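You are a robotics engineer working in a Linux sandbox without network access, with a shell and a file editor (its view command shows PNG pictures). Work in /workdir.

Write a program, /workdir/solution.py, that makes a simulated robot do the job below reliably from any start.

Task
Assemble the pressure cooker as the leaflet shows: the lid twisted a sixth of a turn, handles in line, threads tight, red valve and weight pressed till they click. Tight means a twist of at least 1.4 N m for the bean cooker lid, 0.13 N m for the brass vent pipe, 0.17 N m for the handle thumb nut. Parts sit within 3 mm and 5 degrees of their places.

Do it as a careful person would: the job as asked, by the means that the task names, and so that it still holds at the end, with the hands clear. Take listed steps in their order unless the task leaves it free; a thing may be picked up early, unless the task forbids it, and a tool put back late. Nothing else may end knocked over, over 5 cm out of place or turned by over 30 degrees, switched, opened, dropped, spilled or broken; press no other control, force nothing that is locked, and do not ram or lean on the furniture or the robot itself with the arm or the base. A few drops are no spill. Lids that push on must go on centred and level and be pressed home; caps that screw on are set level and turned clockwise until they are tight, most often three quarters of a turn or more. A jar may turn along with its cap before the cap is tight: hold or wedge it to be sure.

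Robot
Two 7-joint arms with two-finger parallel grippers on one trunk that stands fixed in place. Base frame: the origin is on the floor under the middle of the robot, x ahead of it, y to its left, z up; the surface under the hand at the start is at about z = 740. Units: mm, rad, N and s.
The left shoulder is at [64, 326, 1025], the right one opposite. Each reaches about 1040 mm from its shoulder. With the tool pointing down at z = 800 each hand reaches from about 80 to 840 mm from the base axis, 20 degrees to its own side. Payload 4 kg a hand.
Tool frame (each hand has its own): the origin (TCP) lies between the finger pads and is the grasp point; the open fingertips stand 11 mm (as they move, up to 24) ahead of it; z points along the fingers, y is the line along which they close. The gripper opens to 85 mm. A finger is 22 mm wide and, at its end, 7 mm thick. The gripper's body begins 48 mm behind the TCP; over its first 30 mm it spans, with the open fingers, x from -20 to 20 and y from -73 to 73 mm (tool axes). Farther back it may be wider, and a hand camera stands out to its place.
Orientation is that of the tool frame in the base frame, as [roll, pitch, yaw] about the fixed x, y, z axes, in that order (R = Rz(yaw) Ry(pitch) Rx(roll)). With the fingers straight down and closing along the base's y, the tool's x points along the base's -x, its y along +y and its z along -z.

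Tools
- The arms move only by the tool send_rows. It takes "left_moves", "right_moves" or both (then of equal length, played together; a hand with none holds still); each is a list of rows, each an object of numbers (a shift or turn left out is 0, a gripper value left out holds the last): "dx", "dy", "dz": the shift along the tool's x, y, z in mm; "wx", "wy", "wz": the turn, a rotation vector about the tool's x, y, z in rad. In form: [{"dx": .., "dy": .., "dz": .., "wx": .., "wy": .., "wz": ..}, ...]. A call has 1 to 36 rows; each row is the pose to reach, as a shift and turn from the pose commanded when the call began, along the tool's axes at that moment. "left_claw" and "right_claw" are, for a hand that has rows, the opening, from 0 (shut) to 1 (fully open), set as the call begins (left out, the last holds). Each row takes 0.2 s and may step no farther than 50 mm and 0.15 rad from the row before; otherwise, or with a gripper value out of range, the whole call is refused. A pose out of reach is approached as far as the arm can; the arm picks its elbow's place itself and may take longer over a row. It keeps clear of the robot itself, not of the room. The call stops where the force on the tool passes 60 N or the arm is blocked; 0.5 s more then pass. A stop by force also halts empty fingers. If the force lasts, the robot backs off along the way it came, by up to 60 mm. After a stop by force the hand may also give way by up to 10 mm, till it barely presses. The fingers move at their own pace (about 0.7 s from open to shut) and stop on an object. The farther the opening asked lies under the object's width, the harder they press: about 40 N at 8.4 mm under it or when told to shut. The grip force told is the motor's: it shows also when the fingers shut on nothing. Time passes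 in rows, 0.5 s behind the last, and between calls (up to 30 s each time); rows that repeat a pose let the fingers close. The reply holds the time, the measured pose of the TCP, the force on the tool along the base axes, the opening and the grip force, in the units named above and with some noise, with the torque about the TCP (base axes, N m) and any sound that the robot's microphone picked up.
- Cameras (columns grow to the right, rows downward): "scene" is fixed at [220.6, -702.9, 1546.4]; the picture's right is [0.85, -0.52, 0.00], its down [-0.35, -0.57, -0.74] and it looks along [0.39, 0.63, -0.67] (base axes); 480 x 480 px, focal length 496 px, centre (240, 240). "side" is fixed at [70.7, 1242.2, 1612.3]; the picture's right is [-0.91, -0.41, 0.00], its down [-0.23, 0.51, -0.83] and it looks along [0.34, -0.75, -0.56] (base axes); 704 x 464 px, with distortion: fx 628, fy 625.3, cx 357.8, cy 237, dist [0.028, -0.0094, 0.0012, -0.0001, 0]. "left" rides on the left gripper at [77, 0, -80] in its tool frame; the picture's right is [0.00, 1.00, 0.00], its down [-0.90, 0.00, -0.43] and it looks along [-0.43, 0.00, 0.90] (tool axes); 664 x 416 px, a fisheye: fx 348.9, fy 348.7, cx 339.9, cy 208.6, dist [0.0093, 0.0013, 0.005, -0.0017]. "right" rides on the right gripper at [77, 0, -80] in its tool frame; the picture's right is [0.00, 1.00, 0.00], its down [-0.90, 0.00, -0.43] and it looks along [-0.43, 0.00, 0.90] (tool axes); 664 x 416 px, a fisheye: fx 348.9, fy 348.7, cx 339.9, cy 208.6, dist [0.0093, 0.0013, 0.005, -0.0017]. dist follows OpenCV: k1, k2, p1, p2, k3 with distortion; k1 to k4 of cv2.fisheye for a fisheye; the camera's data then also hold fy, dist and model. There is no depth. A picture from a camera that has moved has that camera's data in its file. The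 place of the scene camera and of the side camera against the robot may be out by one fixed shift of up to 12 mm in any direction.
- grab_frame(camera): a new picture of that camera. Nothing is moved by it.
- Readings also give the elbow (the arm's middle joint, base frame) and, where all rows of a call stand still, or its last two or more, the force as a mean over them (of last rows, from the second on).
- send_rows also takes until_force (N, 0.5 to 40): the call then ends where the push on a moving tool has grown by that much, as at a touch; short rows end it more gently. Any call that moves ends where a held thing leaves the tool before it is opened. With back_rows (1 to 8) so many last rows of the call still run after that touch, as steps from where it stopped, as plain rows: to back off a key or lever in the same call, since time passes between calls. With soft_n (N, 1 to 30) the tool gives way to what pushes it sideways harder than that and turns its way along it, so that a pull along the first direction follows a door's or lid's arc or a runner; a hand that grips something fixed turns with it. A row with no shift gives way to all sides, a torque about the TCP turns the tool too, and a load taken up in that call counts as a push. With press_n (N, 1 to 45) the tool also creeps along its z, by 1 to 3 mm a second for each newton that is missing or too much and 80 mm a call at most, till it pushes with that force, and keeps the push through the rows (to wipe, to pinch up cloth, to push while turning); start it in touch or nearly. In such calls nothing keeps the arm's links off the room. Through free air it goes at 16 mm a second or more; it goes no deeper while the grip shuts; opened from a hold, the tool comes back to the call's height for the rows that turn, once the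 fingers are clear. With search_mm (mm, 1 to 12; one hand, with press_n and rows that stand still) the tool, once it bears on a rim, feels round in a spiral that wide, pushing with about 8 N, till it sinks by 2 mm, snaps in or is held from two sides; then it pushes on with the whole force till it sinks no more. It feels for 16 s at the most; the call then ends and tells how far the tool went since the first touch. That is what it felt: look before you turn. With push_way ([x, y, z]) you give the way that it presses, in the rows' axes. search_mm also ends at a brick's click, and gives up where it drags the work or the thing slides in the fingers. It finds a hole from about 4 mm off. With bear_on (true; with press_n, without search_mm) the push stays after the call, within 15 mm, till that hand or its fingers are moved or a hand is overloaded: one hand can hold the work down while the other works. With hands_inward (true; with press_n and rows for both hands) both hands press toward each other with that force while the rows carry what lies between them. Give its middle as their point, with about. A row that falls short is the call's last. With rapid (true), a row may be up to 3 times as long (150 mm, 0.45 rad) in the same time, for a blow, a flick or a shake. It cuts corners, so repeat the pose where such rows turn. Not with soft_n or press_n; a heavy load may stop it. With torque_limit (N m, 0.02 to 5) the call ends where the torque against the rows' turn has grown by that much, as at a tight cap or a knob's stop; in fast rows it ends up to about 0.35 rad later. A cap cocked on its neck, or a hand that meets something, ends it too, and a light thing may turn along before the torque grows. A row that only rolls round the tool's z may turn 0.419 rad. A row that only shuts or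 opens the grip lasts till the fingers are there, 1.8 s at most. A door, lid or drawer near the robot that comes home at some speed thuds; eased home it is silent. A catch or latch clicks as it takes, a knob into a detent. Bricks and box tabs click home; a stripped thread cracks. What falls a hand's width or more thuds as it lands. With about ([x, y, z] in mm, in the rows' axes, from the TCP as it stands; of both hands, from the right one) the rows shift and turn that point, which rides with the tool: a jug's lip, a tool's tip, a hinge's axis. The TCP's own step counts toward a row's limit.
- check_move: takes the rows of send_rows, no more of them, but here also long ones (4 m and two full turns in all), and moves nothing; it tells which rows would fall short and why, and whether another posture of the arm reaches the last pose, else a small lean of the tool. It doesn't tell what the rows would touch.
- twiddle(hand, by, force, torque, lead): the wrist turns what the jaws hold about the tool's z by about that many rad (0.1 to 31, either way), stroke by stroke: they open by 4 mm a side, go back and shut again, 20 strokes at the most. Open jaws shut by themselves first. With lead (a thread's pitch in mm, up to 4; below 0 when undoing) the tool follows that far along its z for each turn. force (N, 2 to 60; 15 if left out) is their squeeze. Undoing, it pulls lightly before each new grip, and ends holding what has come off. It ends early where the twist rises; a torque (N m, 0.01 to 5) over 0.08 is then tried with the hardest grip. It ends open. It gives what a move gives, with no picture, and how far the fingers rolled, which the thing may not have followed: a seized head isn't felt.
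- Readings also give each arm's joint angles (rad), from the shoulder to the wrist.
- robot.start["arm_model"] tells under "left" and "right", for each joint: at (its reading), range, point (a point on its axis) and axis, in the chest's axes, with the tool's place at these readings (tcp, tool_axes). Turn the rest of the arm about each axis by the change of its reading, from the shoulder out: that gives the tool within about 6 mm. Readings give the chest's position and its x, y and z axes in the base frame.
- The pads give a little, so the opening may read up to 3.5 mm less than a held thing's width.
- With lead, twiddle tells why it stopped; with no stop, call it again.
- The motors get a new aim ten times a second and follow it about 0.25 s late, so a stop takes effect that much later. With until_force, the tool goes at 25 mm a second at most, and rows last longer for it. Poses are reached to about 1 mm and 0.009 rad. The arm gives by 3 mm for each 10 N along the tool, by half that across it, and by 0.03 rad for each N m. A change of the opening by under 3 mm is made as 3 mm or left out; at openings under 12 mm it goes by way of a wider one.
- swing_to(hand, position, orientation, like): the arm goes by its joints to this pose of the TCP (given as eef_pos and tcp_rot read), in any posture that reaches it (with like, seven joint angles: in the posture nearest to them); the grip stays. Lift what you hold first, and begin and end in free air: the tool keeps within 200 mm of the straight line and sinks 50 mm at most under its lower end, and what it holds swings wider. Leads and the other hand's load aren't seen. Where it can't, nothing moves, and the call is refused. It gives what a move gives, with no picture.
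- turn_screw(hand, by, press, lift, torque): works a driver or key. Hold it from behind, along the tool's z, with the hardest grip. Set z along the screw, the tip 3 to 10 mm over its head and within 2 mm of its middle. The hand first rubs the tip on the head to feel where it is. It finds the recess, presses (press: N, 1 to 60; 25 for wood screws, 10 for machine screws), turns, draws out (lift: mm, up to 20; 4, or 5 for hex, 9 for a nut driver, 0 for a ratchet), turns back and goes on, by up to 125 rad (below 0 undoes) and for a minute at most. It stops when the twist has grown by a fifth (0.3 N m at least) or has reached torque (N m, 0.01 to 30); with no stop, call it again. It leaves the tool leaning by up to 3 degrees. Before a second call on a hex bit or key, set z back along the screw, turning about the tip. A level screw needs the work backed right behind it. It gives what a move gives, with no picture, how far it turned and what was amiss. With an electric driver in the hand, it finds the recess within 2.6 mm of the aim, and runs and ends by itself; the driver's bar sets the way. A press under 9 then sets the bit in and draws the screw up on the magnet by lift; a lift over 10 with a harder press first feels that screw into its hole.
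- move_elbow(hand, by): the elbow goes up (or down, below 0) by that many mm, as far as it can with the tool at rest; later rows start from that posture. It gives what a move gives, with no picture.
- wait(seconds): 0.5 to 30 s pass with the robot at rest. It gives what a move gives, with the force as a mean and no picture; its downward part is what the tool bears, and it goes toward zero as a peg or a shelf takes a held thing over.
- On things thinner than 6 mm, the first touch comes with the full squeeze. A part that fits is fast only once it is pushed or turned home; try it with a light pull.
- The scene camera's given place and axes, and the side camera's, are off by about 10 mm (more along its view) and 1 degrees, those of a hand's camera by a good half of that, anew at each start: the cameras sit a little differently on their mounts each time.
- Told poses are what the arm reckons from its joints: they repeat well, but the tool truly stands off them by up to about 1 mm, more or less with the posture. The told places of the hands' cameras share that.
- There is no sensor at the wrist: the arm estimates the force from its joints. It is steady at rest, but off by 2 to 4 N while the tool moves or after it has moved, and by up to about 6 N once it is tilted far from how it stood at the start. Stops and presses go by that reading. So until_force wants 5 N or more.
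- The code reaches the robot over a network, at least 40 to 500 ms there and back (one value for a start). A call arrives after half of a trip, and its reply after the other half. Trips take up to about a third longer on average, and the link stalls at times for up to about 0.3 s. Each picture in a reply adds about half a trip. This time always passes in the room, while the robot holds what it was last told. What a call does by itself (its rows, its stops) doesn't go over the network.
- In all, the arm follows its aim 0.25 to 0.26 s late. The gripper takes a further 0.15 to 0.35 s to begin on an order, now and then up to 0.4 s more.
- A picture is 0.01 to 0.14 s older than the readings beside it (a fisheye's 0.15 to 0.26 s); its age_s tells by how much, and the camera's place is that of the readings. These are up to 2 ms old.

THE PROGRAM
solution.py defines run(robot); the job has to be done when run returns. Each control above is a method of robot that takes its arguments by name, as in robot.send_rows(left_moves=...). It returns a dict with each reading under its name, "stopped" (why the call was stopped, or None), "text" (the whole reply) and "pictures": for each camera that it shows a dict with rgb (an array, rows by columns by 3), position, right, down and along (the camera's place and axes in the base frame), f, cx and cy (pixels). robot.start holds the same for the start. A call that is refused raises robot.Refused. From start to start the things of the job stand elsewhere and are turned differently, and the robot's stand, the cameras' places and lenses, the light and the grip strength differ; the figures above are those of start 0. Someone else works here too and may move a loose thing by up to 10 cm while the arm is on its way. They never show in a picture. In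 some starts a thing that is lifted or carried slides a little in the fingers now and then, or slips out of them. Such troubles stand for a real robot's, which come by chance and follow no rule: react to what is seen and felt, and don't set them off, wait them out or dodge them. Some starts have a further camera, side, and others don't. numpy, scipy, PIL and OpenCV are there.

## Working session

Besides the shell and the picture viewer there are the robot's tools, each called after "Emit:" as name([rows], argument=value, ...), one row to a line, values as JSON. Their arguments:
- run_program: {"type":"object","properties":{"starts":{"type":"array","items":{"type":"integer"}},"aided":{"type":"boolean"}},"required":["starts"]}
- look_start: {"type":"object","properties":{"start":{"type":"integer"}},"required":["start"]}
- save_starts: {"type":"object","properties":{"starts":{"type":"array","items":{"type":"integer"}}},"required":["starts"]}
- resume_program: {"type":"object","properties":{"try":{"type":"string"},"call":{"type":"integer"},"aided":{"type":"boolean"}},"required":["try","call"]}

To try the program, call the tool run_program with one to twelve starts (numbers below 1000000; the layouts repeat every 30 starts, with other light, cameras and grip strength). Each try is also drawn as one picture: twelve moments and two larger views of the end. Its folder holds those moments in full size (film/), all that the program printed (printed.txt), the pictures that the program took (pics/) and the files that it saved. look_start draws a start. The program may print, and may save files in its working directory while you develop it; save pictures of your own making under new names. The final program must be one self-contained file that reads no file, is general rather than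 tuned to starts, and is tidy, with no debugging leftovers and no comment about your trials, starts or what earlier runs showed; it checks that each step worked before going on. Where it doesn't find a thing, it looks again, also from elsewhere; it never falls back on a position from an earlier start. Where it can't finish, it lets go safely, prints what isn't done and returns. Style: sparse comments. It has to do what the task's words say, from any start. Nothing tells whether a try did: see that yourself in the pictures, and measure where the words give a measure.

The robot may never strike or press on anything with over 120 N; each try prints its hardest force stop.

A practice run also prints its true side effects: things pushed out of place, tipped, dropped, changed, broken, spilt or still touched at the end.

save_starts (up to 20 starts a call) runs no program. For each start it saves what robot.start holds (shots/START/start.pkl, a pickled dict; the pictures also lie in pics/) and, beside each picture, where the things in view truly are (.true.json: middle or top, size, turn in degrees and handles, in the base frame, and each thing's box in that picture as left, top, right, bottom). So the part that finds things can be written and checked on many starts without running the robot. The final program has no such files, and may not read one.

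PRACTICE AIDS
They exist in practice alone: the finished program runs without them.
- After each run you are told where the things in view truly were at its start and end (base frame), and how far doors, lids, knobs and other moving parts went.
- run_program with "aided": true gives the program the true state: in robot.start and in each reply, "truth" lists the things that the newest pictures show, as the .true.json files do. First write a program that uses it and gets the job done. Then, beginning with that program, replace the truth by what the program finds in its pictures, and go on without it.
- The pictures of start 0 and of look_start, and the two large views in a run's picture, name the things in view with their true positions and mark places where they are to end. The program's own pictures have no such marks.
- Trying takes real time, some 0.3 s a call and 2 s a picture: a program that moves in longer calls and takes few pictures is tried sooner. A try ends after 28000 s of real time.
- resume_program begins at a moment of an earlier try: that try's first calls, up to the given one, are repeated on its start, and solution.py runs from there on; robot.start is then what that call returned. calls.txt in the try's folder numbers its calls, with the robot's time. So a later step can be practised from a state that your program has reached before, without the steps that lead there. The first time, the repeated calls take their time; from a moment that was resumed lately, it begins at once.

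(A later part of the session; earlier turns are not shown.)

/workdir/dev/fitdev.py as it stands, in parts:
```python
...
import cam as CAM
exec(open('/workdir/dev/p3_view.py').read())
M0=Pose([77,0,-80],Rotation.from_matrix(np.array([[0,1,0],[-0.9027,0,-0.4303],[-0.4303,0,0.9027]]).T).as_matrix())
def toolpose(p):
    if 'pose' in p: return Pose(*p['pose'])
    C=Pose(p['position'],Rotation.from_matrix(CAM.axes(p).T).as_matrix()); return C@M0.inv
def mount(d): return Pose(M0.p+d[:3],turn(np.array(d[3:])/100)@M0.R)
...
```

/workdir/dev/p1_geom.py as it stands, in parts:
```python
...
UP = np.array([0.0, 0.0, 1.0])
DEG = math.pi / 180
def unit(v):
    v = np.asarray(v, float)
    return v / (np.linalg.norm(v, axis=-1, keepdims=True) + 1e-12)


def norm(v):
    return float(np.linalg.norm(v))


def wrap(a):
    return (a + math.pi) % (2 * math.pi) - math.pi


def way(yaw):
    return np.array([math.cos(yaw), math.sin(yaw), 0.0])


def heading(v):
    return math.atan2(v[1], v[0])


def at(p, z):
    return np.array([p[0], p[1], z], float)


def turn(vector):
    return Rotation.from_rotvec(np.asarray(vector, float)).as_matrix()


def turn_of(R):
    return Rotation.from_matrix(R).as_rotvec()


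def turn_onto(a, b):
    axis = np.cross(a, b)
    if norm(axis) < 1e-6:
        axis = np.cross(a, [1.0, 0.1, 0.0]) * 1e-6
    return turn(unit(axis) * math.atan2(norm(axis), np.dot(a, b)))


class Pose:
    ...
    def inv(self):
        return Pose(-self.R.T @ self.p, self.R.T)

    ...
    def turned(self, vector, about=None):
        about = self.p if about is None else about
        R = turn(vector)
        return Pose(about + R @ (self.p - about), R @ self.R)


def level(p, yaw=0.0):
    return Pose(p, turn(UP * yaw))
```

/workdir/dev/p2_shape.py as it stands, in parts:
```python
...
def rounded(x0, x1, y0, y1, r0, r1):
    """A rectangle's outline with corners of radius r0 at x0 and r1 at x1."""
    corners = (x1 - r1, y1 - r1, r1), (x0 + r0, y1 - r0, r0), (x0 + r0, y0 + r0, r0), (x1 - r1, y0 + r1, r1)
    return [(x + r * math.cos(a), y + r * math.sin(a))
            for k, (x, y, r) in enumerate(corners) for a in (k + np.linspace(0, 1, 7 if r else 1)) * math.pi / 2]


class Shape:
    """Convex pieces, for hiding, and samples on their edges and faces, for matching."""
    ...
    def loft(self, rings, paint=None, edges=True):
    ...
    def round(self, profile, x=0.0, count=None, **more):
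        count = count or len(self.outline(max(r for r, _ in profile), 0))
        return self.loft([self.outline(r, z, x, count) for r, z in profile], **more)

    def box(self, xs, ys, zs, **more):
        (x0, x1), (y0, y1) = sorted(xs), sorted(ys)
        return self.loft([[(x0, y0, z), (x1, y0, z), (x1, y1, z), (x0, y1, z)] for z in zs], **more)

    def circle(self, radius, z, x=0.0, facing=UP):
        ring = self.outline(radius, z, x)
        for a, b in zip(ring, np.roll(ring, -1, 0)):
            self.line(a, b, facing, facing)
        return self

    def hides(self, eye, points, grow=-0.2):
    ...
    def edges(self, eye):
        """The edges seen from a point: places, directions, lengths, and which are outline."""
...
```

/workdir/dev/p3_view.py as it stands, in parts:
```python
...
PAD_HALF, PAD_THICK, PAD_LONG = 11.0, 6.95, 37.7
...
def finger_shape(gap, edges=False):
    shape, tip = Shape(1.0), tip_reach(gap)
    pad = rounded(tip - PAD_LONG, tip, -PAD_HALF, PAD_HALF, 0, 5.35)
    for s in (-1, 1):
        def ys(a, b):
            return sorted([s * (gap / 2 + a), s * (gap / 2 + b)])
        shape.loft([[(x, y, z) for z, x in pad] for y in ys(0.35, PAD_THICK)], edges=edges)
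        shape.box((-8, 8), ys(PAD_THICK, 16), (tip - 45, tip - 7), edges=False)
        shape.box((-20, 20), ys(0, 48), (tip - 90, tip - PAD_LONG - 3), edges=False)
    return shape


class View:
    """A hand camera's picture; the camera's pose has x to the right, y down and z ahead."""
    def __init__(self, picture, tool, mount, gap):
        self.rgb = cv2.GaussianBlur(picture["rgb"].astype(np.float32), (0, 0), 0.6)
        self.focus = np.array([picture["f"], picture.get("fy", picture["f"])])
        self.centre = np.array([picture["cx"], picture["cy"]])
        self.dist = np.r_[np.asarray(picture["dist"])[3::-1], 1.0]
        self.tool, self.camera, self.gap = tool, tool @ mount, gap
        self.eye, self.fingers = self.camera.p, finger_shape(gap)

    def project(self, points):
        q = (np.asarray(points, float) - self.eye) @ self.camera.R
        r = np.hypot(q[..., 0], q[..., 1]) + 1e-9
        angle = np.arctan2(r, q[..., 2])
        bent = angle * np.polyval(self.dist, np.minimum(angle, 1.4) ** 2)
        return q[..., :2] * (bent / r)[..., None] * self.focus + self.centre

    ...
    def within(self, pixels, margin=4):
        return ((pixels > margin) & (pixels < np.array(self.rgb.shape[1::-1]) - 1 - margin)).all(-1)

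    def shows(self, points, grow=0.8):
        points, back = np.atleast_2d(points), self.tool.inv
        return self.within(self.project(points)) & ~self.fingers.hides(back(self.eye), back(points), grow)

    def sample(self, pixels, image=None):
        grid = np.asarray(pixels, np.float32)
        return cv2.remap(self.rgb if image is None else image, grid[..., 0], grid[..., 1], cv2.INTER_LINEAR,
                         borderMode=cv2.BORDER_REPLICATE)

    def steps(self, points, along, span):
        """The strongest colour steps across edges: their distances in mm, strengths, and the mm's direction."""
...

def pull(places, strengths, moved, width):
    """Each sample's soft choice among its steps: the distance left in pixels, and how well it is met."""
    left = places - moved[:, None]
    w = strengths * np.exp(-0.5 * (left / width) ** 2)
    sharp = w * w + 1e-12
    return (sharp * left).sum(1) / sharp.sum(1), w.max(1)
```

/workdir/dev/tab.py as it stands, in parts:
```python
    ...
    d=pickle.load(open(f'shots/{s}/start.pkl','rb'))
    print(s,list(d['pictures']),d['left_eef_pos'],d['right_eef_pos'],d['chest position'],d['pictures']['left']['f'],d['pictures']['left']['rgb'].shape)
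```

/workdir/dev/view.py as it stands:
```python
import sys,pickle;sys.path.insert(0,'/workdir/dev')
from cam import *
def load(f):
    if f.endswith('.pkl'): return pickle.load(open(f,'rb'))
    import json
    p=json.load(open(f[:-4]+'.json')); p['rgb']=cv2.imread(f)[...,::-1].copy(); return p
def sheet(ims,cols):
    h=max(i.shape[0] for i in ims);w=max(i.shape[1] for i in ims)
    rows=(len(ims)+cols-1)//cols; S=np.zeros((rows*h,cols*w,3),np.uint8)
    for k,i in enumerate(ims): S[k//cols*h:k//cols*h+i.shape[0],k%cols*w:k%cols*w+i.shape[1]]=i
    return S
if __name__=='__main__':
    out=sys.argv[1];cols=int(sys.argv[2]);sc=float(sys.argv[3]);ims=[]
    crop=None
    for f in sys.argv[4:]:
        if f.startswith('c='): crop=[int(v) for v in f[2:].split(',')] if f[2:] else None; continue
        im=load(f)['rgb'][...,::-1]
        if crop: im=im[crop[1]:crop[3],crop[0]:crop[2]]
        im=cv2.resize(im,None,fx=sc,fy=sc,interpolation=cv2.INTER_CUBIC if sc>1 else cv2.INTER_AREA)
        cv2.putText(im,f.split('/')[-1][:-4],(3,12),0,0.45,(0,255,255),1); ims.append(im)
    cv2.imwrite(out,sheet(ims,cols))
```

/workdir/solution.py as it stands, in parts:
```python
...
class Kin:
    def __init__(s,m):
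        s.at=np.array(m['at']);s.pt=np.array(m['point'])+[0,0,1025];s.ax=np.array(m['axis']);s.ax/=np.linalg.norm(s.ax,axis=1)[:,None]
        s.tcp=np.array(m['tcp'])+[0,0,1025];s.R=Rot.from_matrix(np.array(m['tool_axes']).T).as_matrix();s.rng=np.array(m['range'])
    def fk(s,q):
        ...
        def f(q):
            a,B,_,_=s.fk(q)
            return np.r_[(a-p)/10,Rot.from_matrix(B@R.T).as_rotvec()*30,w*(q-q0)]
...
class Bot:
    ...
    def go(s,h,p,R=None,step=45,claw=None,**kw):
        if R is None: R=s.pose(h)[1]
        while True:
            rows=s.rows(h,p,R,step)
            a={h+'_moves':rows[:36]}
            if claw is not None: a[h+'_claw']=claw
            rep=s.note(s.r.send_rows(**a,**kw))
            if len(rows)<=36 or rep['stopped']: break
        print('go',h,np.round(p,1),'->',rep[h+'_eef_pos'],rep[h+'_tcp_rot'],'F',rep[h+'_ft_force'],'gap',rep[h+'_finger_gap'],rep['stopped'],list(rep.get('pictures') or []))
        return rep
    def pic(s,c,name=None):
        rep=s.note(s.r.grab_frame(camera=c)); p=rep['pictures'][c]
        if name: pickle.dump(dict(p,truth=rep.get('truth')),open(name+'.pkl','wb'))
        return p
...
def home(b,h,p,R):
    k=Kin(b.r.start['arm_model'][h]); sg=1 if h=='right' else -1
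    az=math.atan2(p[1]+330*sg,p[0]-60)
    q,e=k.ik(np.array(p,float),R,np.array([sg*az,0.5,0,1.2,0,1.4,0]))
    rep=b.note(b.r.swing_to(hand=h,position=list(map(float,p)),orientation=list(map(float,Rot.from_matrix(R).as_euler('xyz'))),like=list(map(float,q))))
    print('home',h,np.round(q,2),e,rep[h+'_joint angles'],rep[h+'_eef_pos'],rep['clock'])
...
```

View /workdir/v/a.png

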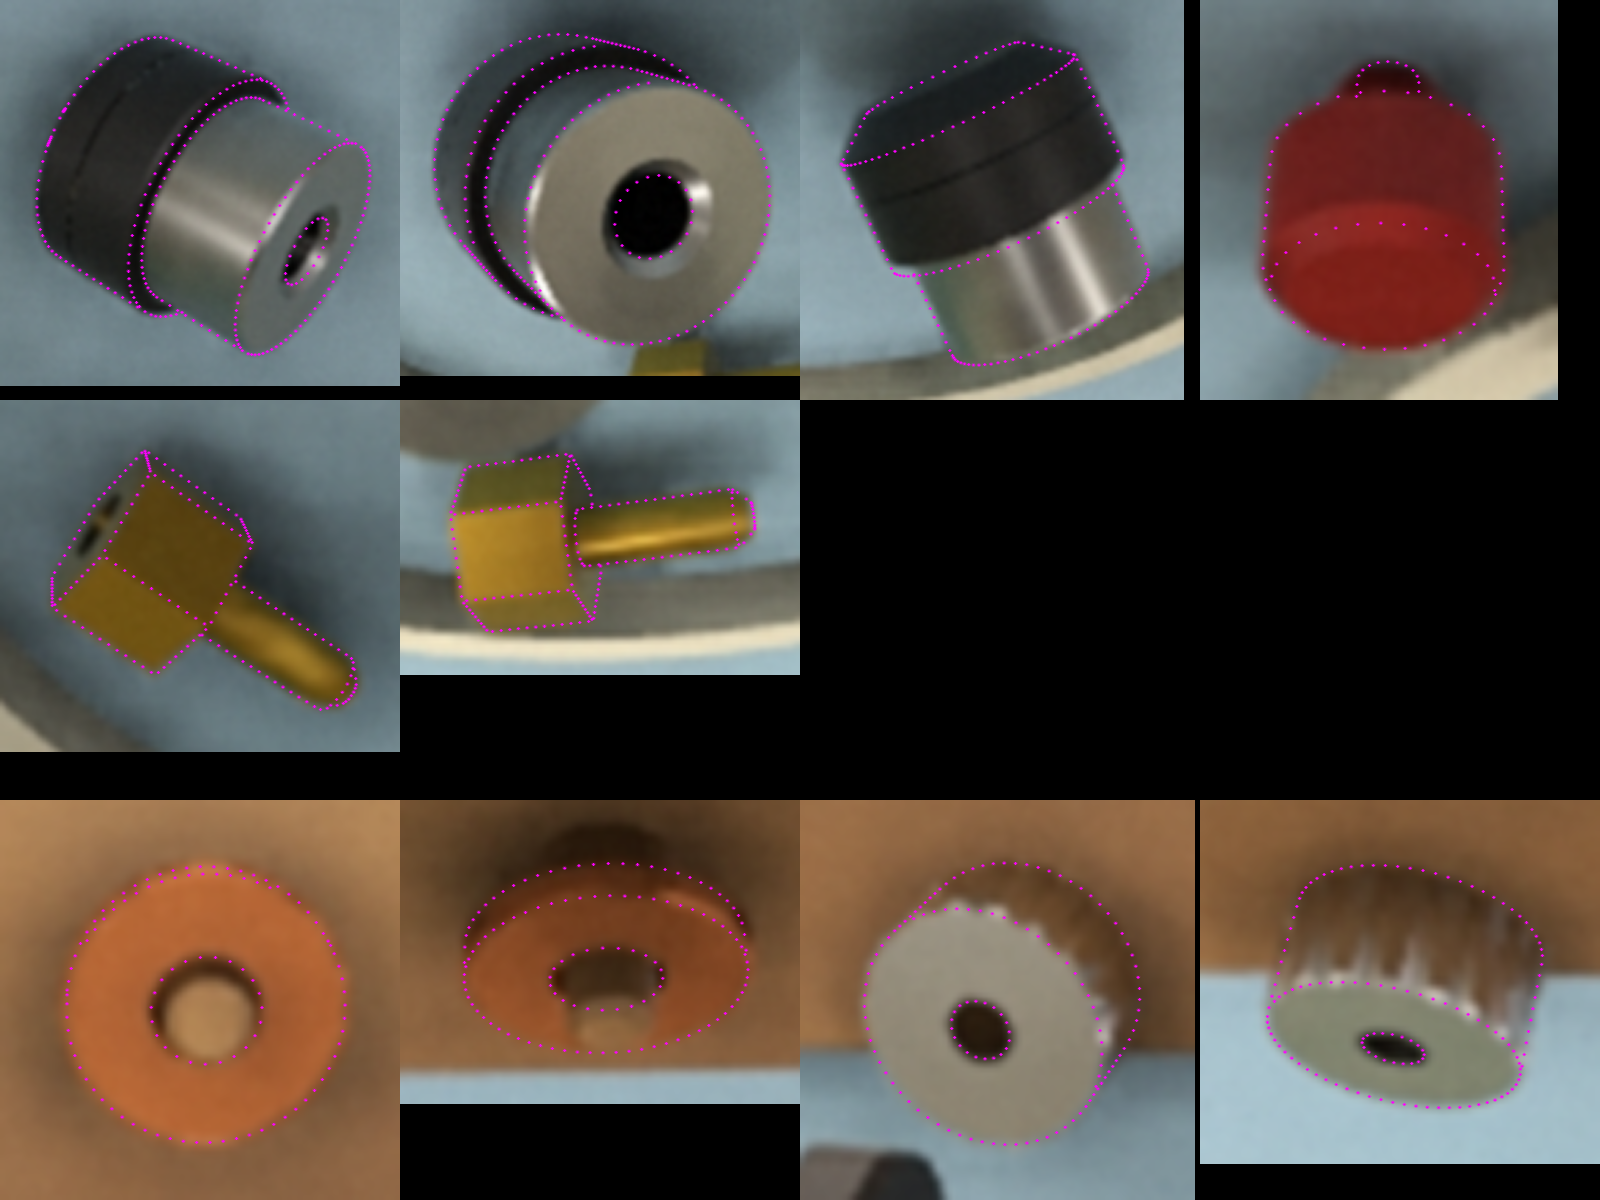

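```bash
cd /workdir; python3 - <<'E'
s=open('dev/p3_view.py').read()
a=s.index('def pull(')
s=s[:a].rstrip('\n')+'''

    def field(self, blur):
        """Edge strength and doubled edge direction at each pixel."""
        if blur not in self.fields:
            self.fields[blur] = edge_field(self.rgb, blur)
        return self.fields[blur]

    def response(self, points, along, blur):
        pixels = self.project(points)
        x, y = np.moveaxis(unit(self.project(points + along * 0.1) - pixels), -1, 0)
        field = self.sample(pixels, self.field(blur))
        return (field[..., 0] * (x * x - y * y) + field[..., 1] * 2 * x * y) * self.within(pixels, 1)


def edge_field(rgb, blur):
    soft = cv2.GaussianBlur(rgb, (0, 0), blur)
    gy, gx = np.gradient(soft, axis=(0, 1))
    field = np.dstack([(gy * gy - gx * gx).sum(2), -2 * (gx * gy).sum(2)])
    floor = ((9 + 0.075 * soft.mean(2)) / (0.8 + blur)) ** 2
    return (field / (floor + np.linalg.norm(field, axis=2))[..., None]).astype(np.float32)


# ---------------------------------------------------------------- matching shapes to pictures

FREE = (8, 8, 8, 0.3, 0.3, 0.3)
FLAT = (8, 8, 0.7, 1e-4, 1e-4, 0.1)


def seen_edges(shape, pose, view, others=(), own=False):
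    points, along, length, rim = shape.edges(pose.inv(view.eye))
    points, along = pose(points), along @ pose.R.T
    sight = points - view.eye
    weight = length * np.linalg.norm(np.cross(along, sight), axis=1) / (sight ** 2).sum(1) * view.focus[0] / 3
    weight = np.minimum(weight, 2) * np.where(rim, 1, 0 if own else 0.7)
    keep = (view.within(view.project(points)) if own else view.shows(points)) & (weight > 0)
    for other, place in others:
        keep[keep] = ~other.hides(place.inv(view.eye), place.inv(points[keep]), -0.4)
    return points[keep], along[keep], weight[keep]


def pull(places, strengths, moved, width):
    """Each sample's soft choice among its steps: the distance left in pixels, and how well it is met."""
    left = places - moved[:, None]
    w = strengths * np.exp(-0.5 * (left / width) ** 2)
    sharp = w * w + 1e-12
    return (sharp * left).sum(1) / sharp.sum(1), w.max(1)


def fit(shape, pose, views, slack=FLAT, spans=(6, 3, 2), others=(), frame=None):
    """Moves a shape onto the edges in the views. Gives its pose and the share of its edges that are met.

    slack says how far it may shift and turn along the frame's axes. With no shape, the fingers are matched.
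    """
    frame = np.kron(np.eye(2), np.eye(3) if frame is None else frame)
    stiff = frame @ np.diag(np.array(slack, float) ** -2) @ frame.T
    start, score = pose, 0.0
    for span in spans:
        found = []
        for view in views:
            points, along, weight = seen_edges(shape or finger_shape(view.gap, True), pose, view, others, not shape)
            if len(points) > 3:
                places, strengths, across = view.steps(points, along, span)
                found.append((places, strengths, np.c_[across, np.cross(points - pose.p, across)], weight))
        if sum(len(f[0]) for f in found) < 12:
            return pose, 0.0
        places, strengths, J, weight = map(np.concatenate, zip(*found))
        gone, step = np.r_[pose.p - start.p, turn_of(pose.R @ start.R.T)], np.zeros(6)
        for width in np.geomspace(span * 0.6, max(0.6, span * 0.2), 7):
            left, met = pull(places, strengths, J @ step, width)
            Jw = J.T * (met * weight)
            step += np.linalg.solve(Jw @ J + stiff, Jw @ left - stiff @ (gone + step))
        pose = (pose + step[:3]).turned(step[3:])
        score = np.average(pull(places, strengths, J @ step, 0.8)[1], weights=weight)
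    return pose, float(score)


def grid(*ranges):
    return np.array(list(itertools.product(*(np.arange(-int(r / s), int(r / s) + 1) * s for r, s in ranges))), float)


def scan(shape, pose, views, shifts, blur=1.5, others=(), most=90):
    """The edge response of a shape at each of many shifts."""
    total, count = np.zeros(len(shifts)), 1e-9
    for view in views:
        points, along, weight = seen_edges(shape or finger_shape(view.gap, True), pose, view, others, not shape)
        if len(points) > 3:
            pick = np.searchsorted(np.cumsum(weight), (np.arange(most) + 0.5) / most * weight.sum())
            total += view.response(points[pick] + shifts[:, None], along[pick], blur).mean(1) * weight.sum()
            count += weight.sum()
    return total / count
'''
s=s.replace("self.eye, self.fingers = self.camera.p, finger_shape(gap)","self.eye, self.fingers, self.fields = self.camera.p, finger_shape(gap), {}")
s=s.replace("""    return shape


class View""","""    shape.rows = [row for row in shape.rows if row[2] > tip - PAD_LONG + 4]
    return shape


class View""")
open('dev/p3_view.py','w').write(s)
E
cat > dev/p4_models.py <<'E'


# ---------------------------------------------------------------- the things (mm, origin in the middle of the foot)

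POT_TOP, POT_LEDGE, POT_RADIUS = 123.0, 117.0, 102.0
BOSS_TOP, STUD_X, PIN_X, SOCKET_X, PLATE_TOP = 42.0, 75.0, 135.0, -55.0, 37.0


def slab(outline, zs):
    return [[(x, y, z) for x, y in outline] for z in zs]


def pot_shape():
    shape = Shape(4.0).circle(POT_RADIUS, POT_TOP).circle(86.8, POT_LEDGE + 0.3)
    shape.loft(slab(rounded(113, 245, -14, 14, 4, 9), (85, 102)), paint="black")
    return shape.round([(86, 0), (86, 105)], count=20, edges=False)


def lid_shape():
    shape = Shape(2.0).circle(106.6, 17.3)
    shape.round([(105, 0), (105, 17), (80, 24), (50, 29.5), (10, 32.5)], count=24, edges=False)
    shape.round([(14, 30), (14, BOSS_TOP)], count=32).round([(3.6, BOSS_TOP), (3.6, 55)], paint="brass")
    shape.round([(10.5, 26), (10.5, 40)], SOCKET_X).circle(5, 40, SOCKET_X)
    shape.box((52, 165), (-10.8, 10.8), (PLATE_TOP - 3, PLATE_TOP))
    return shape.round([(2.9, PLATE_TOP), (2.9, 66)], STUD_X).round([(2.9, PLATE_TOP), (2.9, 49)], PIN_X)


SHAPES = {
    "pot": pot_shape(),
    "lid": lid_shape(),
    "ring": Shape(4.0).circle(98, 10).circle(88, 10),
    "board": Shape(4.0).box((-140, 140), (-35, 35), (0, 10), paint="wood"),
    "handle": Shape(2.0).loft(slab(rounded(-17, 170, -14.9, 14.9, 7, 10), (0, 18)), paint="black")
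                        .circle(3.5, 18).circle(3.5, 18, PIN_X - STUD_X),
    "nut": Shape().round([(12.1, 0), (12.1, 12)], count=32).circle(3, 12).circle(3, 0, facing=-UP),
    "valve": Shape().round([(3, 0), (4.5, 2), (4.5, 8)], paint="red")
                    .round([(9, 8), (9, 18), (7.5, 20)], count=28, paint="red"),
    "washer": Shape().round([(11.4, 0), (11.4, 3)], count=32, paint="orange").circle(4.5, 3).circle(4.5, 0, facing=-UP),
    "pipe": Shape().round([(9.5, 0), (9.5, 14)], count=6, paint="brass")
                   .round([(3.75, 14), (3.75, 33.5), (2, 36)], paint="brass").circle(4, 0, facing=-UP),
    "weight": Shape().round([(13.5, 0), (13.5, 13.7)], count=36).circle(4.4, 0, facing=-UP)
                     .round([(15.8, 13.7), (15.8, 27.7), (10.5, 32)], count=36, paint="black"),
}
E
cat > dev/p5_arm.py <<'E'


# ---------------------------------------------------------------- the arms

FACING_DOWN = np.diag([1.0, -1.0, -1.0])
ROW_KEYS = ("dx", "dy", "dz", "wx", "wy", "wz")


class Trouble(Exception):
    """A step did not work out."""


def hand(p, yaw, pitch=0.0):
    """A tool pose: fingers down, the camera toward yaw; with pitch the fingers lean that way, the camera on top."""
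    return Pose(p, turn(UP * yaw) @ turn([0, -pitch, 0]) @ FACING_DOWN)


def row(shift=(0, 0, 0), vector=(0, 0, 0)):
    return dict(zip(ROW_KEYS, map(float, np.r_[shift, vector])))


class Arm:
    def __init__(self, link, name):
        self.link, self.name, self.side = link, name, 1 if name == "left" else -1
        start = link.robot.start
        model, chest = start["arm_model"][name], np.array(start["chest position"])
        self.zero, self.limits = np.array(model["at"]), np.array(model["range"])
        self.points, self.axes = np.array(model["point"]) + chest, unit(model["axis"])
        self.tip = Pose(np.array(model["tcp"]) + chest, Rotation.from_matrix(np.transpose(model["tool_axes"])).as_matrix())
        self.shoulder = at(self.points[0], self.points[1, 2])
        picture = start["pictures"][name]
        axes = Rotation.from_matrix(np.transpose([picture[k] for k in ("right", "down", "along")])).as_matrix()
        self.mount = self.pose.inv @ Pose(picture["position"], axes)

    def read(self, key):
        return np.array(self.link.readings[f"{self.name}_{key}"], float)

    @property
    def pose(self):
        return Pose(self.read("eef_pos"), Rotation.from_euler("xyz", self.read("tcp_rot")).as_matrix())

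    @property
    def gap(self):
        return float(np.clip(self.read("finger_gap"), 0, 86))

    @property
    def force(self):
        return self.read("ft_force")

    def bearing(self, p):
        return heading(p[:2] - self.shoulder[:2])

    def span(self, p):
        return norm(p[:2] - self.shoulder[:2])

    def forward(self, joints):
        place, points, axes = Pose(), [], []
        for point, axis, R in zip(self.points, self.axes, turn(self.axes * (joints - self.zero)[:, None])):
            points.append(place(point))
            axes.append(place.R @ axis)
            place = place @ Pose(point - R @ point, R)
        return place @ self.tip, np.array(points), np.array(axes)

    def posture(self, pose):
        """Joint angles for a pose with the elbow on top, or None where the arm would be near a limit."""
        wrist = pose([0, 0, -309.5])
        reach, bearing = norm(wrist - self.shoulder), self.bearing(wrist)
        if not 270 < reach < 727:
            return None
        upper, fore = 420.8, 314.3
        elbow = math.acos((reach ** 2 - upper ** 2 - fore ** 2) / (2 * upper * fore))
        lean = math.atan2(self.span(wrist), wrist[2] - self.shoulder[2])
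        lean -= math.atan2(fore * math.sin(elbow), upper + fore * math.cos(elbow))
        forearm = turn(UP * bearing) @ turn([0, lean + elbow, 0])
        a, b, c = Rotation.from_matrix(forearm.T @ pose.R @ turn(UP * math.pi)).as_euler("ZYZ")
        if not 0.3 < b < 1.98 or abs(a) > 2.2 or abs(c) > 2.7:
            return None
        return np.array([-self.side * bearing, lean, 0, elbow, self.side * a, b, self.side * c])

    def reaches(self, *poses):
        return all(self.posture(pose) is not None for pose in poses)

    def send(self, rows, opening=None, **more):
        more[self.name + "_moves"] = rows
        if opening is not None:
            more[self.name + "_claw"] = float(np.clip(opening / 85, 0, 1))
        return self.link.call("send_rows", **more)

    def split(self, pose):
        """A pose's lean from straight down, and its yaw from the arm's bearing."""
        lean = turn_onto(-UP, pose.axis)
        return turn_of(lean), wrap(heading(lean.T @ pose.R[:, 0]) - self.bearing(pose.p))

    def route(self, start, goal, step, pivot=None):
        (lean0, yaw0), (lean1, yaw1) = self.split(start), self.split(goal)
        yaw0, yaw1 = yaw0 + self.bearing(start.p), yaw1 + self.bearing(goal.p)
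        pivot = np.zeros(3) if pivot is None else pivot
        swing = abs(yaw1 - yaw0) + norm(lean1 - lean0)
        count = max(1, math.ceil(max((norm(goal.p - start.p) + swing * norm(pivot)) / step, swing / 0.13)))
        poses = []
        for s in np.arange(1, count + 1) / count:
            R = turn(lean0 + s * (lean1 - lean0)) @ hand(UP, yaw0 + s * (yaw1 - yaw0)).R
            poses.append(Pose(start(pivot) + s * (goal(pivot) - start(pivot)) - R @ pivot, R))
        return poses

    def move(self, *goals, step=40.0, opening=None, settle=2, pivot=None, **more):
        """Moves through the goals in straight lines. Gives the reply of the last call."""
        poses, start = [], self.pose
        for goal in goals:
            poses += self.route(start, goal, step, pivot)
            start = goal
        while True:
            back = self.pose.inv
            rows = [row((back @ pose).p, turn_of((back @ pose).R)) for pose in poses[:18]]
            poses = poses[18:]
            reply = self.send(rows + rows[-1:] * (2 if poses else settle), opening, **more)
            if reply["stopped"] or not poses:
                return reply

    def rest(self, rows=2, **more):
        return self.send([row()] * rows, **more)

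    def jaws(self, opening):
        self.send([row()], opening)
        self.rest()
        return self.gap

    def swing(self, pose):
        self.link.call("swing_to", hand=self.name, position=pose.p.tolist(), like=self.posture(pose).tolist(),
                       orientation=Rotation.from_matrix(pose.R).as_euler("xyz").tolist())

    def look(self):
        picture = self.link.call("grab_frame", camera=self.name)["pictures"][self.name]
        return View(picture, self.pose, self.mount, self.gap)

    def calibrate(self):
        """Finds where the camera truly sits from its view of the fingers."""
        views = []
        for opening in (42, 85):
            self.jaws(opening)
            views.append(self.look())
        tool = self.pose
        shifts = grid((14, 1), (14, 1), (24, 2)) @ views[0].camera.R.T
        guess = tool + shifts[np.argmax(scan(None, tool, views, shifts, most=50))]
        found, score = fit(None, guess, views, (10, 10, 10, 0.01, 0.01, 0.01), (6, 4, 2.5, 2, 2))
        if score > 0.4:
            self.mount = found.inv @ tool @ self.mount
        return score > 0.4


class Link:
    def __init__(self, robot):
        self.robot, self.readings = robot, dict(robot.start)

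    def call(self, name, **arguments):
        try:
            reply = getattr(self.robot, name)(**arguments)
        except self.robot.Refused as refusal:
            raise Trouble(f"{name} was refused: {refusal}") from None
        self.readings.update(reply)
        return reply
E
cat > dev/dbg.py <<'E'


import pickle as _pk, os as _os
np.set_printoptions(precision=1, suppress=True, linewidth=170)
TRUTH = {}
_N = [0]
NAMES = {'bean cooker pot':'pot','bean cooker lid':'lid','cooker sealing ring':'ring','valve board':'board','cooker lid handle':'handle','handle thumb nut':'nut','red safety valve':'valve','valve washer':'washer','brass vent pipe':'pipe','valve weight':'weight','pressure cooker leaflet':'leaflet'}
def _note(rep):
    for t in rep.get('truth') or []: TRUTH[NAMES.get(t['name'],t['name'])] = t
_call = Link.call
def _logged(self, name, **a):
    if not TRUTH: _note(self.robot.start)
    rep = _call(self, name, **a); _N[0] += 1; _note(rep)
    if name != 'grab_frame':
        h = a.get('hand') or ('left' if 'left_moves' in a else 'right')
        extra = {k: (round(v,2) if isinstance(v,float) else v) for k, v in a.items() if not k.endswith('moves') and k not in ('hand','position','orientation','like')}
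        known = ('clock','left_','right_','chest','left joints','right joints')
        text = ' | '.join(l for l in rep.get('text','').split('\n') if not l.startswith(known))
        if h+'_eef_pos' in rep:
            print(f"  #{_N[0]} {rep['clock']} {name[:4]} {h[0]} {extra or ''} p{rep[h+'_eef_pos']} F{rep[h+'_ft_force']} M{rep[h+'_moment']} g{rep[h+'_finger_gap']}/{rep[h+'_grasp_force']} {text}".replace(', ',','))
    return rep
Link.call = _logged
_look = Arm.look
def _saved(self):
    picture = self.link.call("grab_frame", camera=self.name)["pictures"][self.name]
    v = View(picture, self.pose, self.mount, self.gap); v.n = _N[0]
    _pk.dump(dict(picture, rgb=cv2.imencode('.jpg',picture['rgb'],[cv2.IMWRITE_JPEG_QUALITY,98,cv2.IMWRITE_JPEG_SAMPLING_FACTOR,cv2.IMWRITE_JPEG_SAMPLING_FACTOR_444])[1], pose=(self.pose.p, self.pose.R), mount=(self.mount.p, self.mount.R), gap=self.gap, truth=dict(TRUTH), hand=self.name), open(f'v{_N[0]:04d}.pkl', 'wb'))
    print(f'  #{_N[0]} look {self.name}')
    return v
Arm.look = _saved
def true_pose(n, T=None):
    t = (T or TRUTH)[n]; c = np.array(t['centre'], float); y = t['yaw']*DEG
    off = {'pot':71.5,'lid':29,'handle':76.5}.get(n,0)
    return level(at(c-off*way(y), c[2]-t['size'][2]/2), y)
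def ps(p): return f"{p.p} yaw {p.yaw/DEG:.1f} tilt {p.tilt/DEG:.1f}"
E
python3 - <<'E'
s=open('/workdir/dev/view.py').read()
s=s.replace("if f.endswith('.pkl'): return pickle.load(open(f,'rb'))","""if f.endswith('.pkl'):
        p=pickle.load(open(f,'rb'))
        if p['rgb'].ndim<3: p['rgb']=cv2.imdecode(p['rgb'],1)
        return p""")
open('/workdir/dev/view.py','w').write(s)
E
cat >> dev/fitdev.py <<'E'
exec(open('/workdir/dev/p4_models.py').read()); exec(open('/workdir/dev/p5_arm.py').read())
def LV(f):
    p=load(f); v=View(p,Pose(*p['pose']),Pose(*p['mount']),p['gap']); v.truth=p.get('truth'); return v
E
cat > dev/mk.sh <<'E'
cd /workdir; cat dev/p[1-5]_*.py dev/dbg.py dev/$1.py > solution.py; python3 -m py_compile solution.py
E
cat > dev/t1.py <<'E'
exec(open('/workdir/dev/fitdev.py').read())
import time
class R: start=pickle.load(open('shots/1/start.pkl','rb'))
L=Link(R)
for n in ('left','right'):
    a=Arm(L,n)
    for pose in (hand([550,a.side*300,900],.4,.1),hand([600,a.side*200,760],1.5,1.0),hand([600,0,860],-1.5,-.4)):
        q=a.posture(pose); f=a.forward(q)[0]; print(q,f.p-pose.p,turn_of(f.R@pose.R.T))
res=pickle.load(open('dev/mounts.pkl','rb'))
for (s,h),m in res.items():
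    t=time.time()
    views=[View(p,Pose(),M0,p['gap']) for p in (load(f'runs/008_start{s}/{h}_f{i}.pkl') for i in (2,0))]; tool=Pose()
    shifts = grid((14, 1), (14, 1), (24, 2)) @ views[0].camera.R.T
    sc=scan(None, tool, views, shifts, most=50)
    guess = tool + shifts[np.argmax(sc)]
    found, score = fit(None, guess, views, (10, 10, 10, 0.01, 0.01, 0.01), (6, 4, 2.5, 2, 2))
    E=mount(m)@(found.inv@M0).inv
    print(s,h,sc.max(),score,turn_of(E.R)*100,E([0,0,20])-[0,0,20],time.time()-t)
E
python3 dev/t1.py
```

```text
[ 0.09  0.52  0.    1.68  0.06  0.86 -0.53] [-0.12 -1.41 -0.1 ] [-0.  0. -0.]
[ 0.64  1.33  0.    0.93  0.79  1.58 -2.43] [-0.9  -0.93 -0.34] [ 0.  0. -0.]
[0.69 1.23 0.   0.42 0.29 1.77 0.83] [-0.85 -1.05 -0.2 ] [ 0.  0. -0.]
[ 0.04  0.51  0.    1.68 -0.05  0.85  0.39] [ 0.06  1.39 -0.05] [ 0. -0. -0.]
[-0.24  1.14  0.    1.49 -1.13  1.16  2.58] [0.55 1.17 0.13] [-0. -0. -0.]
[ 0.37  0.85  0.    1.25 -0.47  0.97 -1.61] [-0.35  1.24  0.04] [ 0. -0. -0.]
0 right 0.8086717858286685 0.8906697200852443 [ 0.06 -0.25  0.16] [-0.31  0.51  0.11] 0.6176116466522217
0 left 0.8484619531036942 0.8484359504795306 [ 0.09 -0.68  0.08] [-0.45 -0.05  0.27] 0.5081431865692139
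1 right 0.8170207296873453 0.8016574006405356 [ 0.09 -0.86  0.36] [-0.28  0.19  0.92] 0.4963545799255371
1 left 0.7741289527240958 0.7254168115833209 [ 0.52 -0.74  0.28] [0.01 0.45 1.62] 0.48691415786743164
4 right 0.8578399061448632 0.8159040781746245 [-0.07 -0.66  0.32] [0.02 0.35 0.54] 0.5229761600494385
4 left 0.8627621897767301 0.8626855605588104 [ 0.21 -0.61  0.3 ] [ 0.11  0.57 -0.77] 0.4882974624633789
7 right 0.7978008356679027 0.8685683972249947 [ 0.09 -0.69  0.18] [-0.3   0.41 -0.05] 0.5053646564483643
7 left 0.8078829694261758 0.8580824253467041 [ 0.17 -0.49 -0.1 ] [ 0.23  0.14 -0.57] 0.47812891006469727
```

```bash
cd /workdir; ls; ls dev; cat dev/mk.sh; cat dev/p1_geom.py dev/p2_shape.py
```

```text
dev
pics
runs
shots
solution.py
start0
v
c1.py
c2.py
c3.py
c4.py
cam.py
dbg.py
e1.py
e2.py
e3.py
fitdev.py
g1.py
g2.py
g3.py
g4.py
kin.py
kin_c.py
leaf.py
mk.sh
mot.py
mounts.pkl
p1_geom.py
p2_shape.py
p3_view.py
p4_models.py
p5_arm.py
t1.py
tab.py
view.py
cd /workdir; cat dev/p[1-5]_*.py dev/dbg.py dev/$1.py > solution.py; python3 -m py_compile solution.py
import functools
import itertools
import math

import cv2
import numpy as np
from scipy import ndimage
from scipy.optimize import least_squares
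from scipy.spatial.transform import Rotation

UP = np.array([0.0, 0.0, 1.0])
DEG = math.pi / 180


def unit(v):
    v = np.asarray(v, float)
    return v / (np.linalg.norm(v, axis=-1, keepdims=True) + 1e-12)


def norm(v):
    return float(np.linalg.norm(v))


def wrap(a):
    return (a + math.pi) % (2 * math.pi) - math.pi


def way(yaw):
    return np.array([math.cos(yaw), math.sin(yaw), 0.0])


def heading(v):
    return math.atan2(v[1], v[0])


def at(p, z):
    return np.array([p[0], p[1], z], float)


def turn(vector):
    return Rotation.from_rotvec(np.asarray(vector, float)).as_matrix()


def turn_of(R):
    return Rotation.from_matrix(R).as_rotvec()


def turn_onto(a, b):
    axis = np.cross(a, b)
    if norm(axis) < 1e-6:
        axis = np.cross(a, [1.0, 0.1, 0.0]) * 1e-6
    return turn(unit(axis) * math.atan2(norm(axis), np.dot(a, b)))


class Pose:
    def __init__(self, p=(0, 0, 0), R=None):
        self.p = np.array(p, float)
        self.R = np.eye(3) if R is None else np.array(R, float)

    def __call__(self, points):
        return np.asarray(points, float) @ self.R.T + self.p

    def __matmul__(self, other):
        return Pose(self(other.p), self.R @ other.R)

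    def __add__(self, shift):
        return Pose(self.p + shift, self.R)

    @property
    def inv(self):
        return Pose(-self.R.T @ self.p, self.R.T)

    @property
    def yaw(self):
        return heading(self.R[:, 0])

    @property
    def axis(self):
        return self.R[:, 2]

    @property
    def tilt(self):
        return math.acos(np.clip(self.R[2, 2], -1, 1))

    def turned(self, vector, about=None):
        about = self.p if about is None else about
        R = turn(vector)
        return Pose(about + R @ (self.p - about), R @ self.R)


def level(p, yaw=0.0):
    return Pose(p, turn(UP * yaw))


# ---------------------------------------------------------------- shapes

def rounded(x0, x1, y0, y1, r0, r1):
    """A rectangle's outline with corners of radius r0 at x0 and r1 at x1."""
    corners = (x1 - r1, y1 - r1, r1), (x0 + r0, y1 - r0, r0), (x0 + r0, y0 + r0, r0), (x1 - r1, y0 + r1, r1)
    return [(x + r * math.cos(a), y + r * math.sin(a))
            for k, (x, y, r) in enumerate(corners) for a in (k + np.linspace(0, 1, 7 if r else 1)) * math.pi / 2]


class Shape:
    """Convex pieces, for hiding, and samples on their edges and faces, for matching."""

    def __init__(self, spacing=1.5):
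        self.spacing, self.pieces, self.rows, self.faces = spacing, [], [], []

    def line(self, a, b, n1, n2, sharp=True):
        count = max(1, round(norm(b - a) / self.spacing))
        for s in (np.arange(count) + 0.5) / count:
            self.rows.append(np.r_[a + (b - a) * s, unit(b - a), n1, n2, sharp, norm(b - a) / count])
        return self

    def loft(self, rings, paint=None, edges=True):
        rings = np.array(rings, float)
        ahead = np.roll(rings, -1, 1)
        sides = unit(np.cross(ahead[:-1] - rings[:-1], rings[1:] - rings[:-1]))
        top = unit(np.cross(rings[0] - rings[0, 0], ahead[0] - rings[0, 0]).sum(0))
        normals = np.r_[sides.reshape(-1, 3), [-top, top]]
        points = np.r_[rings[:-1].reshape(-1, 3), [rings[0, 0], rings[-1, 0]]]
        self.pieces.append((normals, (normals * points).sum(1), rings.reshape(-1, 3)))
        for k, i in np.ndindex(*rings.shape[:2]) if edges else ():
            below, above = sides[k - 1, i] if k else -top, sides[k, i] if k < len(sides) else top
            self.line(rings[k, i], ahead[k, i], below, above, below @ above < 0.85)
            if k < len(sides):
                self.line(rings[k, i], rings[k + 1, i], sides[k, i - 1], above, sides[k, i - 1] @ above < 0.6)
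                self.faces.append((paint, (rings[k:k + 2, i] + ahead[k:k + 2, i]).mean(0) / 2, above))
            if k in (0, len(sides)):
                self.faces.append((paint, 0.7 * rings[k, i] + 0.3 * rings[k].mean(0), top if k else -top))
        return self

    def outline(self, radius, z, x=0.0, count=None):
        count = count or int(np.clip(2 * math.pi * radius / self.spacing, 20, 96))
        a = (np.arange(count) + 0.5) * 2 * math.pi / count
        return np.c_[np.cos(a), np.sin(a), 0 * a] * radius / math.cos(math.pi / count) + [x, 0, z]

    def round(self, profile, x=0.0, count=None, **more):
        count = count or len(self.outline(max(r for r, _ in profile), 0))
        return self.loft([self.outline(r, z, x, count) for r, z in profile], **more)

    def box(self, xs, ys, zs, **more):
        (x0, x1), (y0, y1) = sorted(xs), sorted(ys)
        return self.loft([[(x0, y0, z), (x1, y0, z), (x1, y1, z), (x0, y1, z)] for z in zs], **more)

    def circle(self, radius, z, x=0.0, facing=UP):
        ring = self.outline(radius, z, x)
        for a, b in zip(ring, np.roll(ring, -1, 0)):
            self.line(a, b, facing, facing)
        return self

    def hides(self, eye, points, grow=-0.2):
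        hidden = np.zeros(len(points), bool)
        for normals, offsets, _ in self.pieces:
            inside = offsets + grow - points @ normals.T
            closing = (eye - points) @ normals.T
            t = inside / np.where(np.abs(closing) < 1e-9, 1e-9, closing)
            hidden |= np.where(closing < 0, t, 0).max(1, initial=0) < np.where(closing >= 0, t, 1).min(1, initial=1)
        return hidden

    def edges(self, eye):
        """The edges seen from a point: places, directions, lengths, and which are outline."""
        rows = self.rows = np.asarray(self.rows)
        sight = unit(eye - rows[:, :3])
        a, b = (sight * rows[:, 6:9]).sum(1), (sight * rows[:, 9:12]).sum(1)
        rim = a * b < 0
        keep = rim | ((rows[:, 12] > 0) & (np.minimum(a, b) > 0.12))
        keep[keep] = ~self.hides(eye, rows[keep, :3])
        return rows[keep, :3], rows[keep, 3:6], rows[keep, 13], rim[keep]

    @property
    def corners(self):
        return np.concatenate([piece[2] for piece in self.pieces])
```

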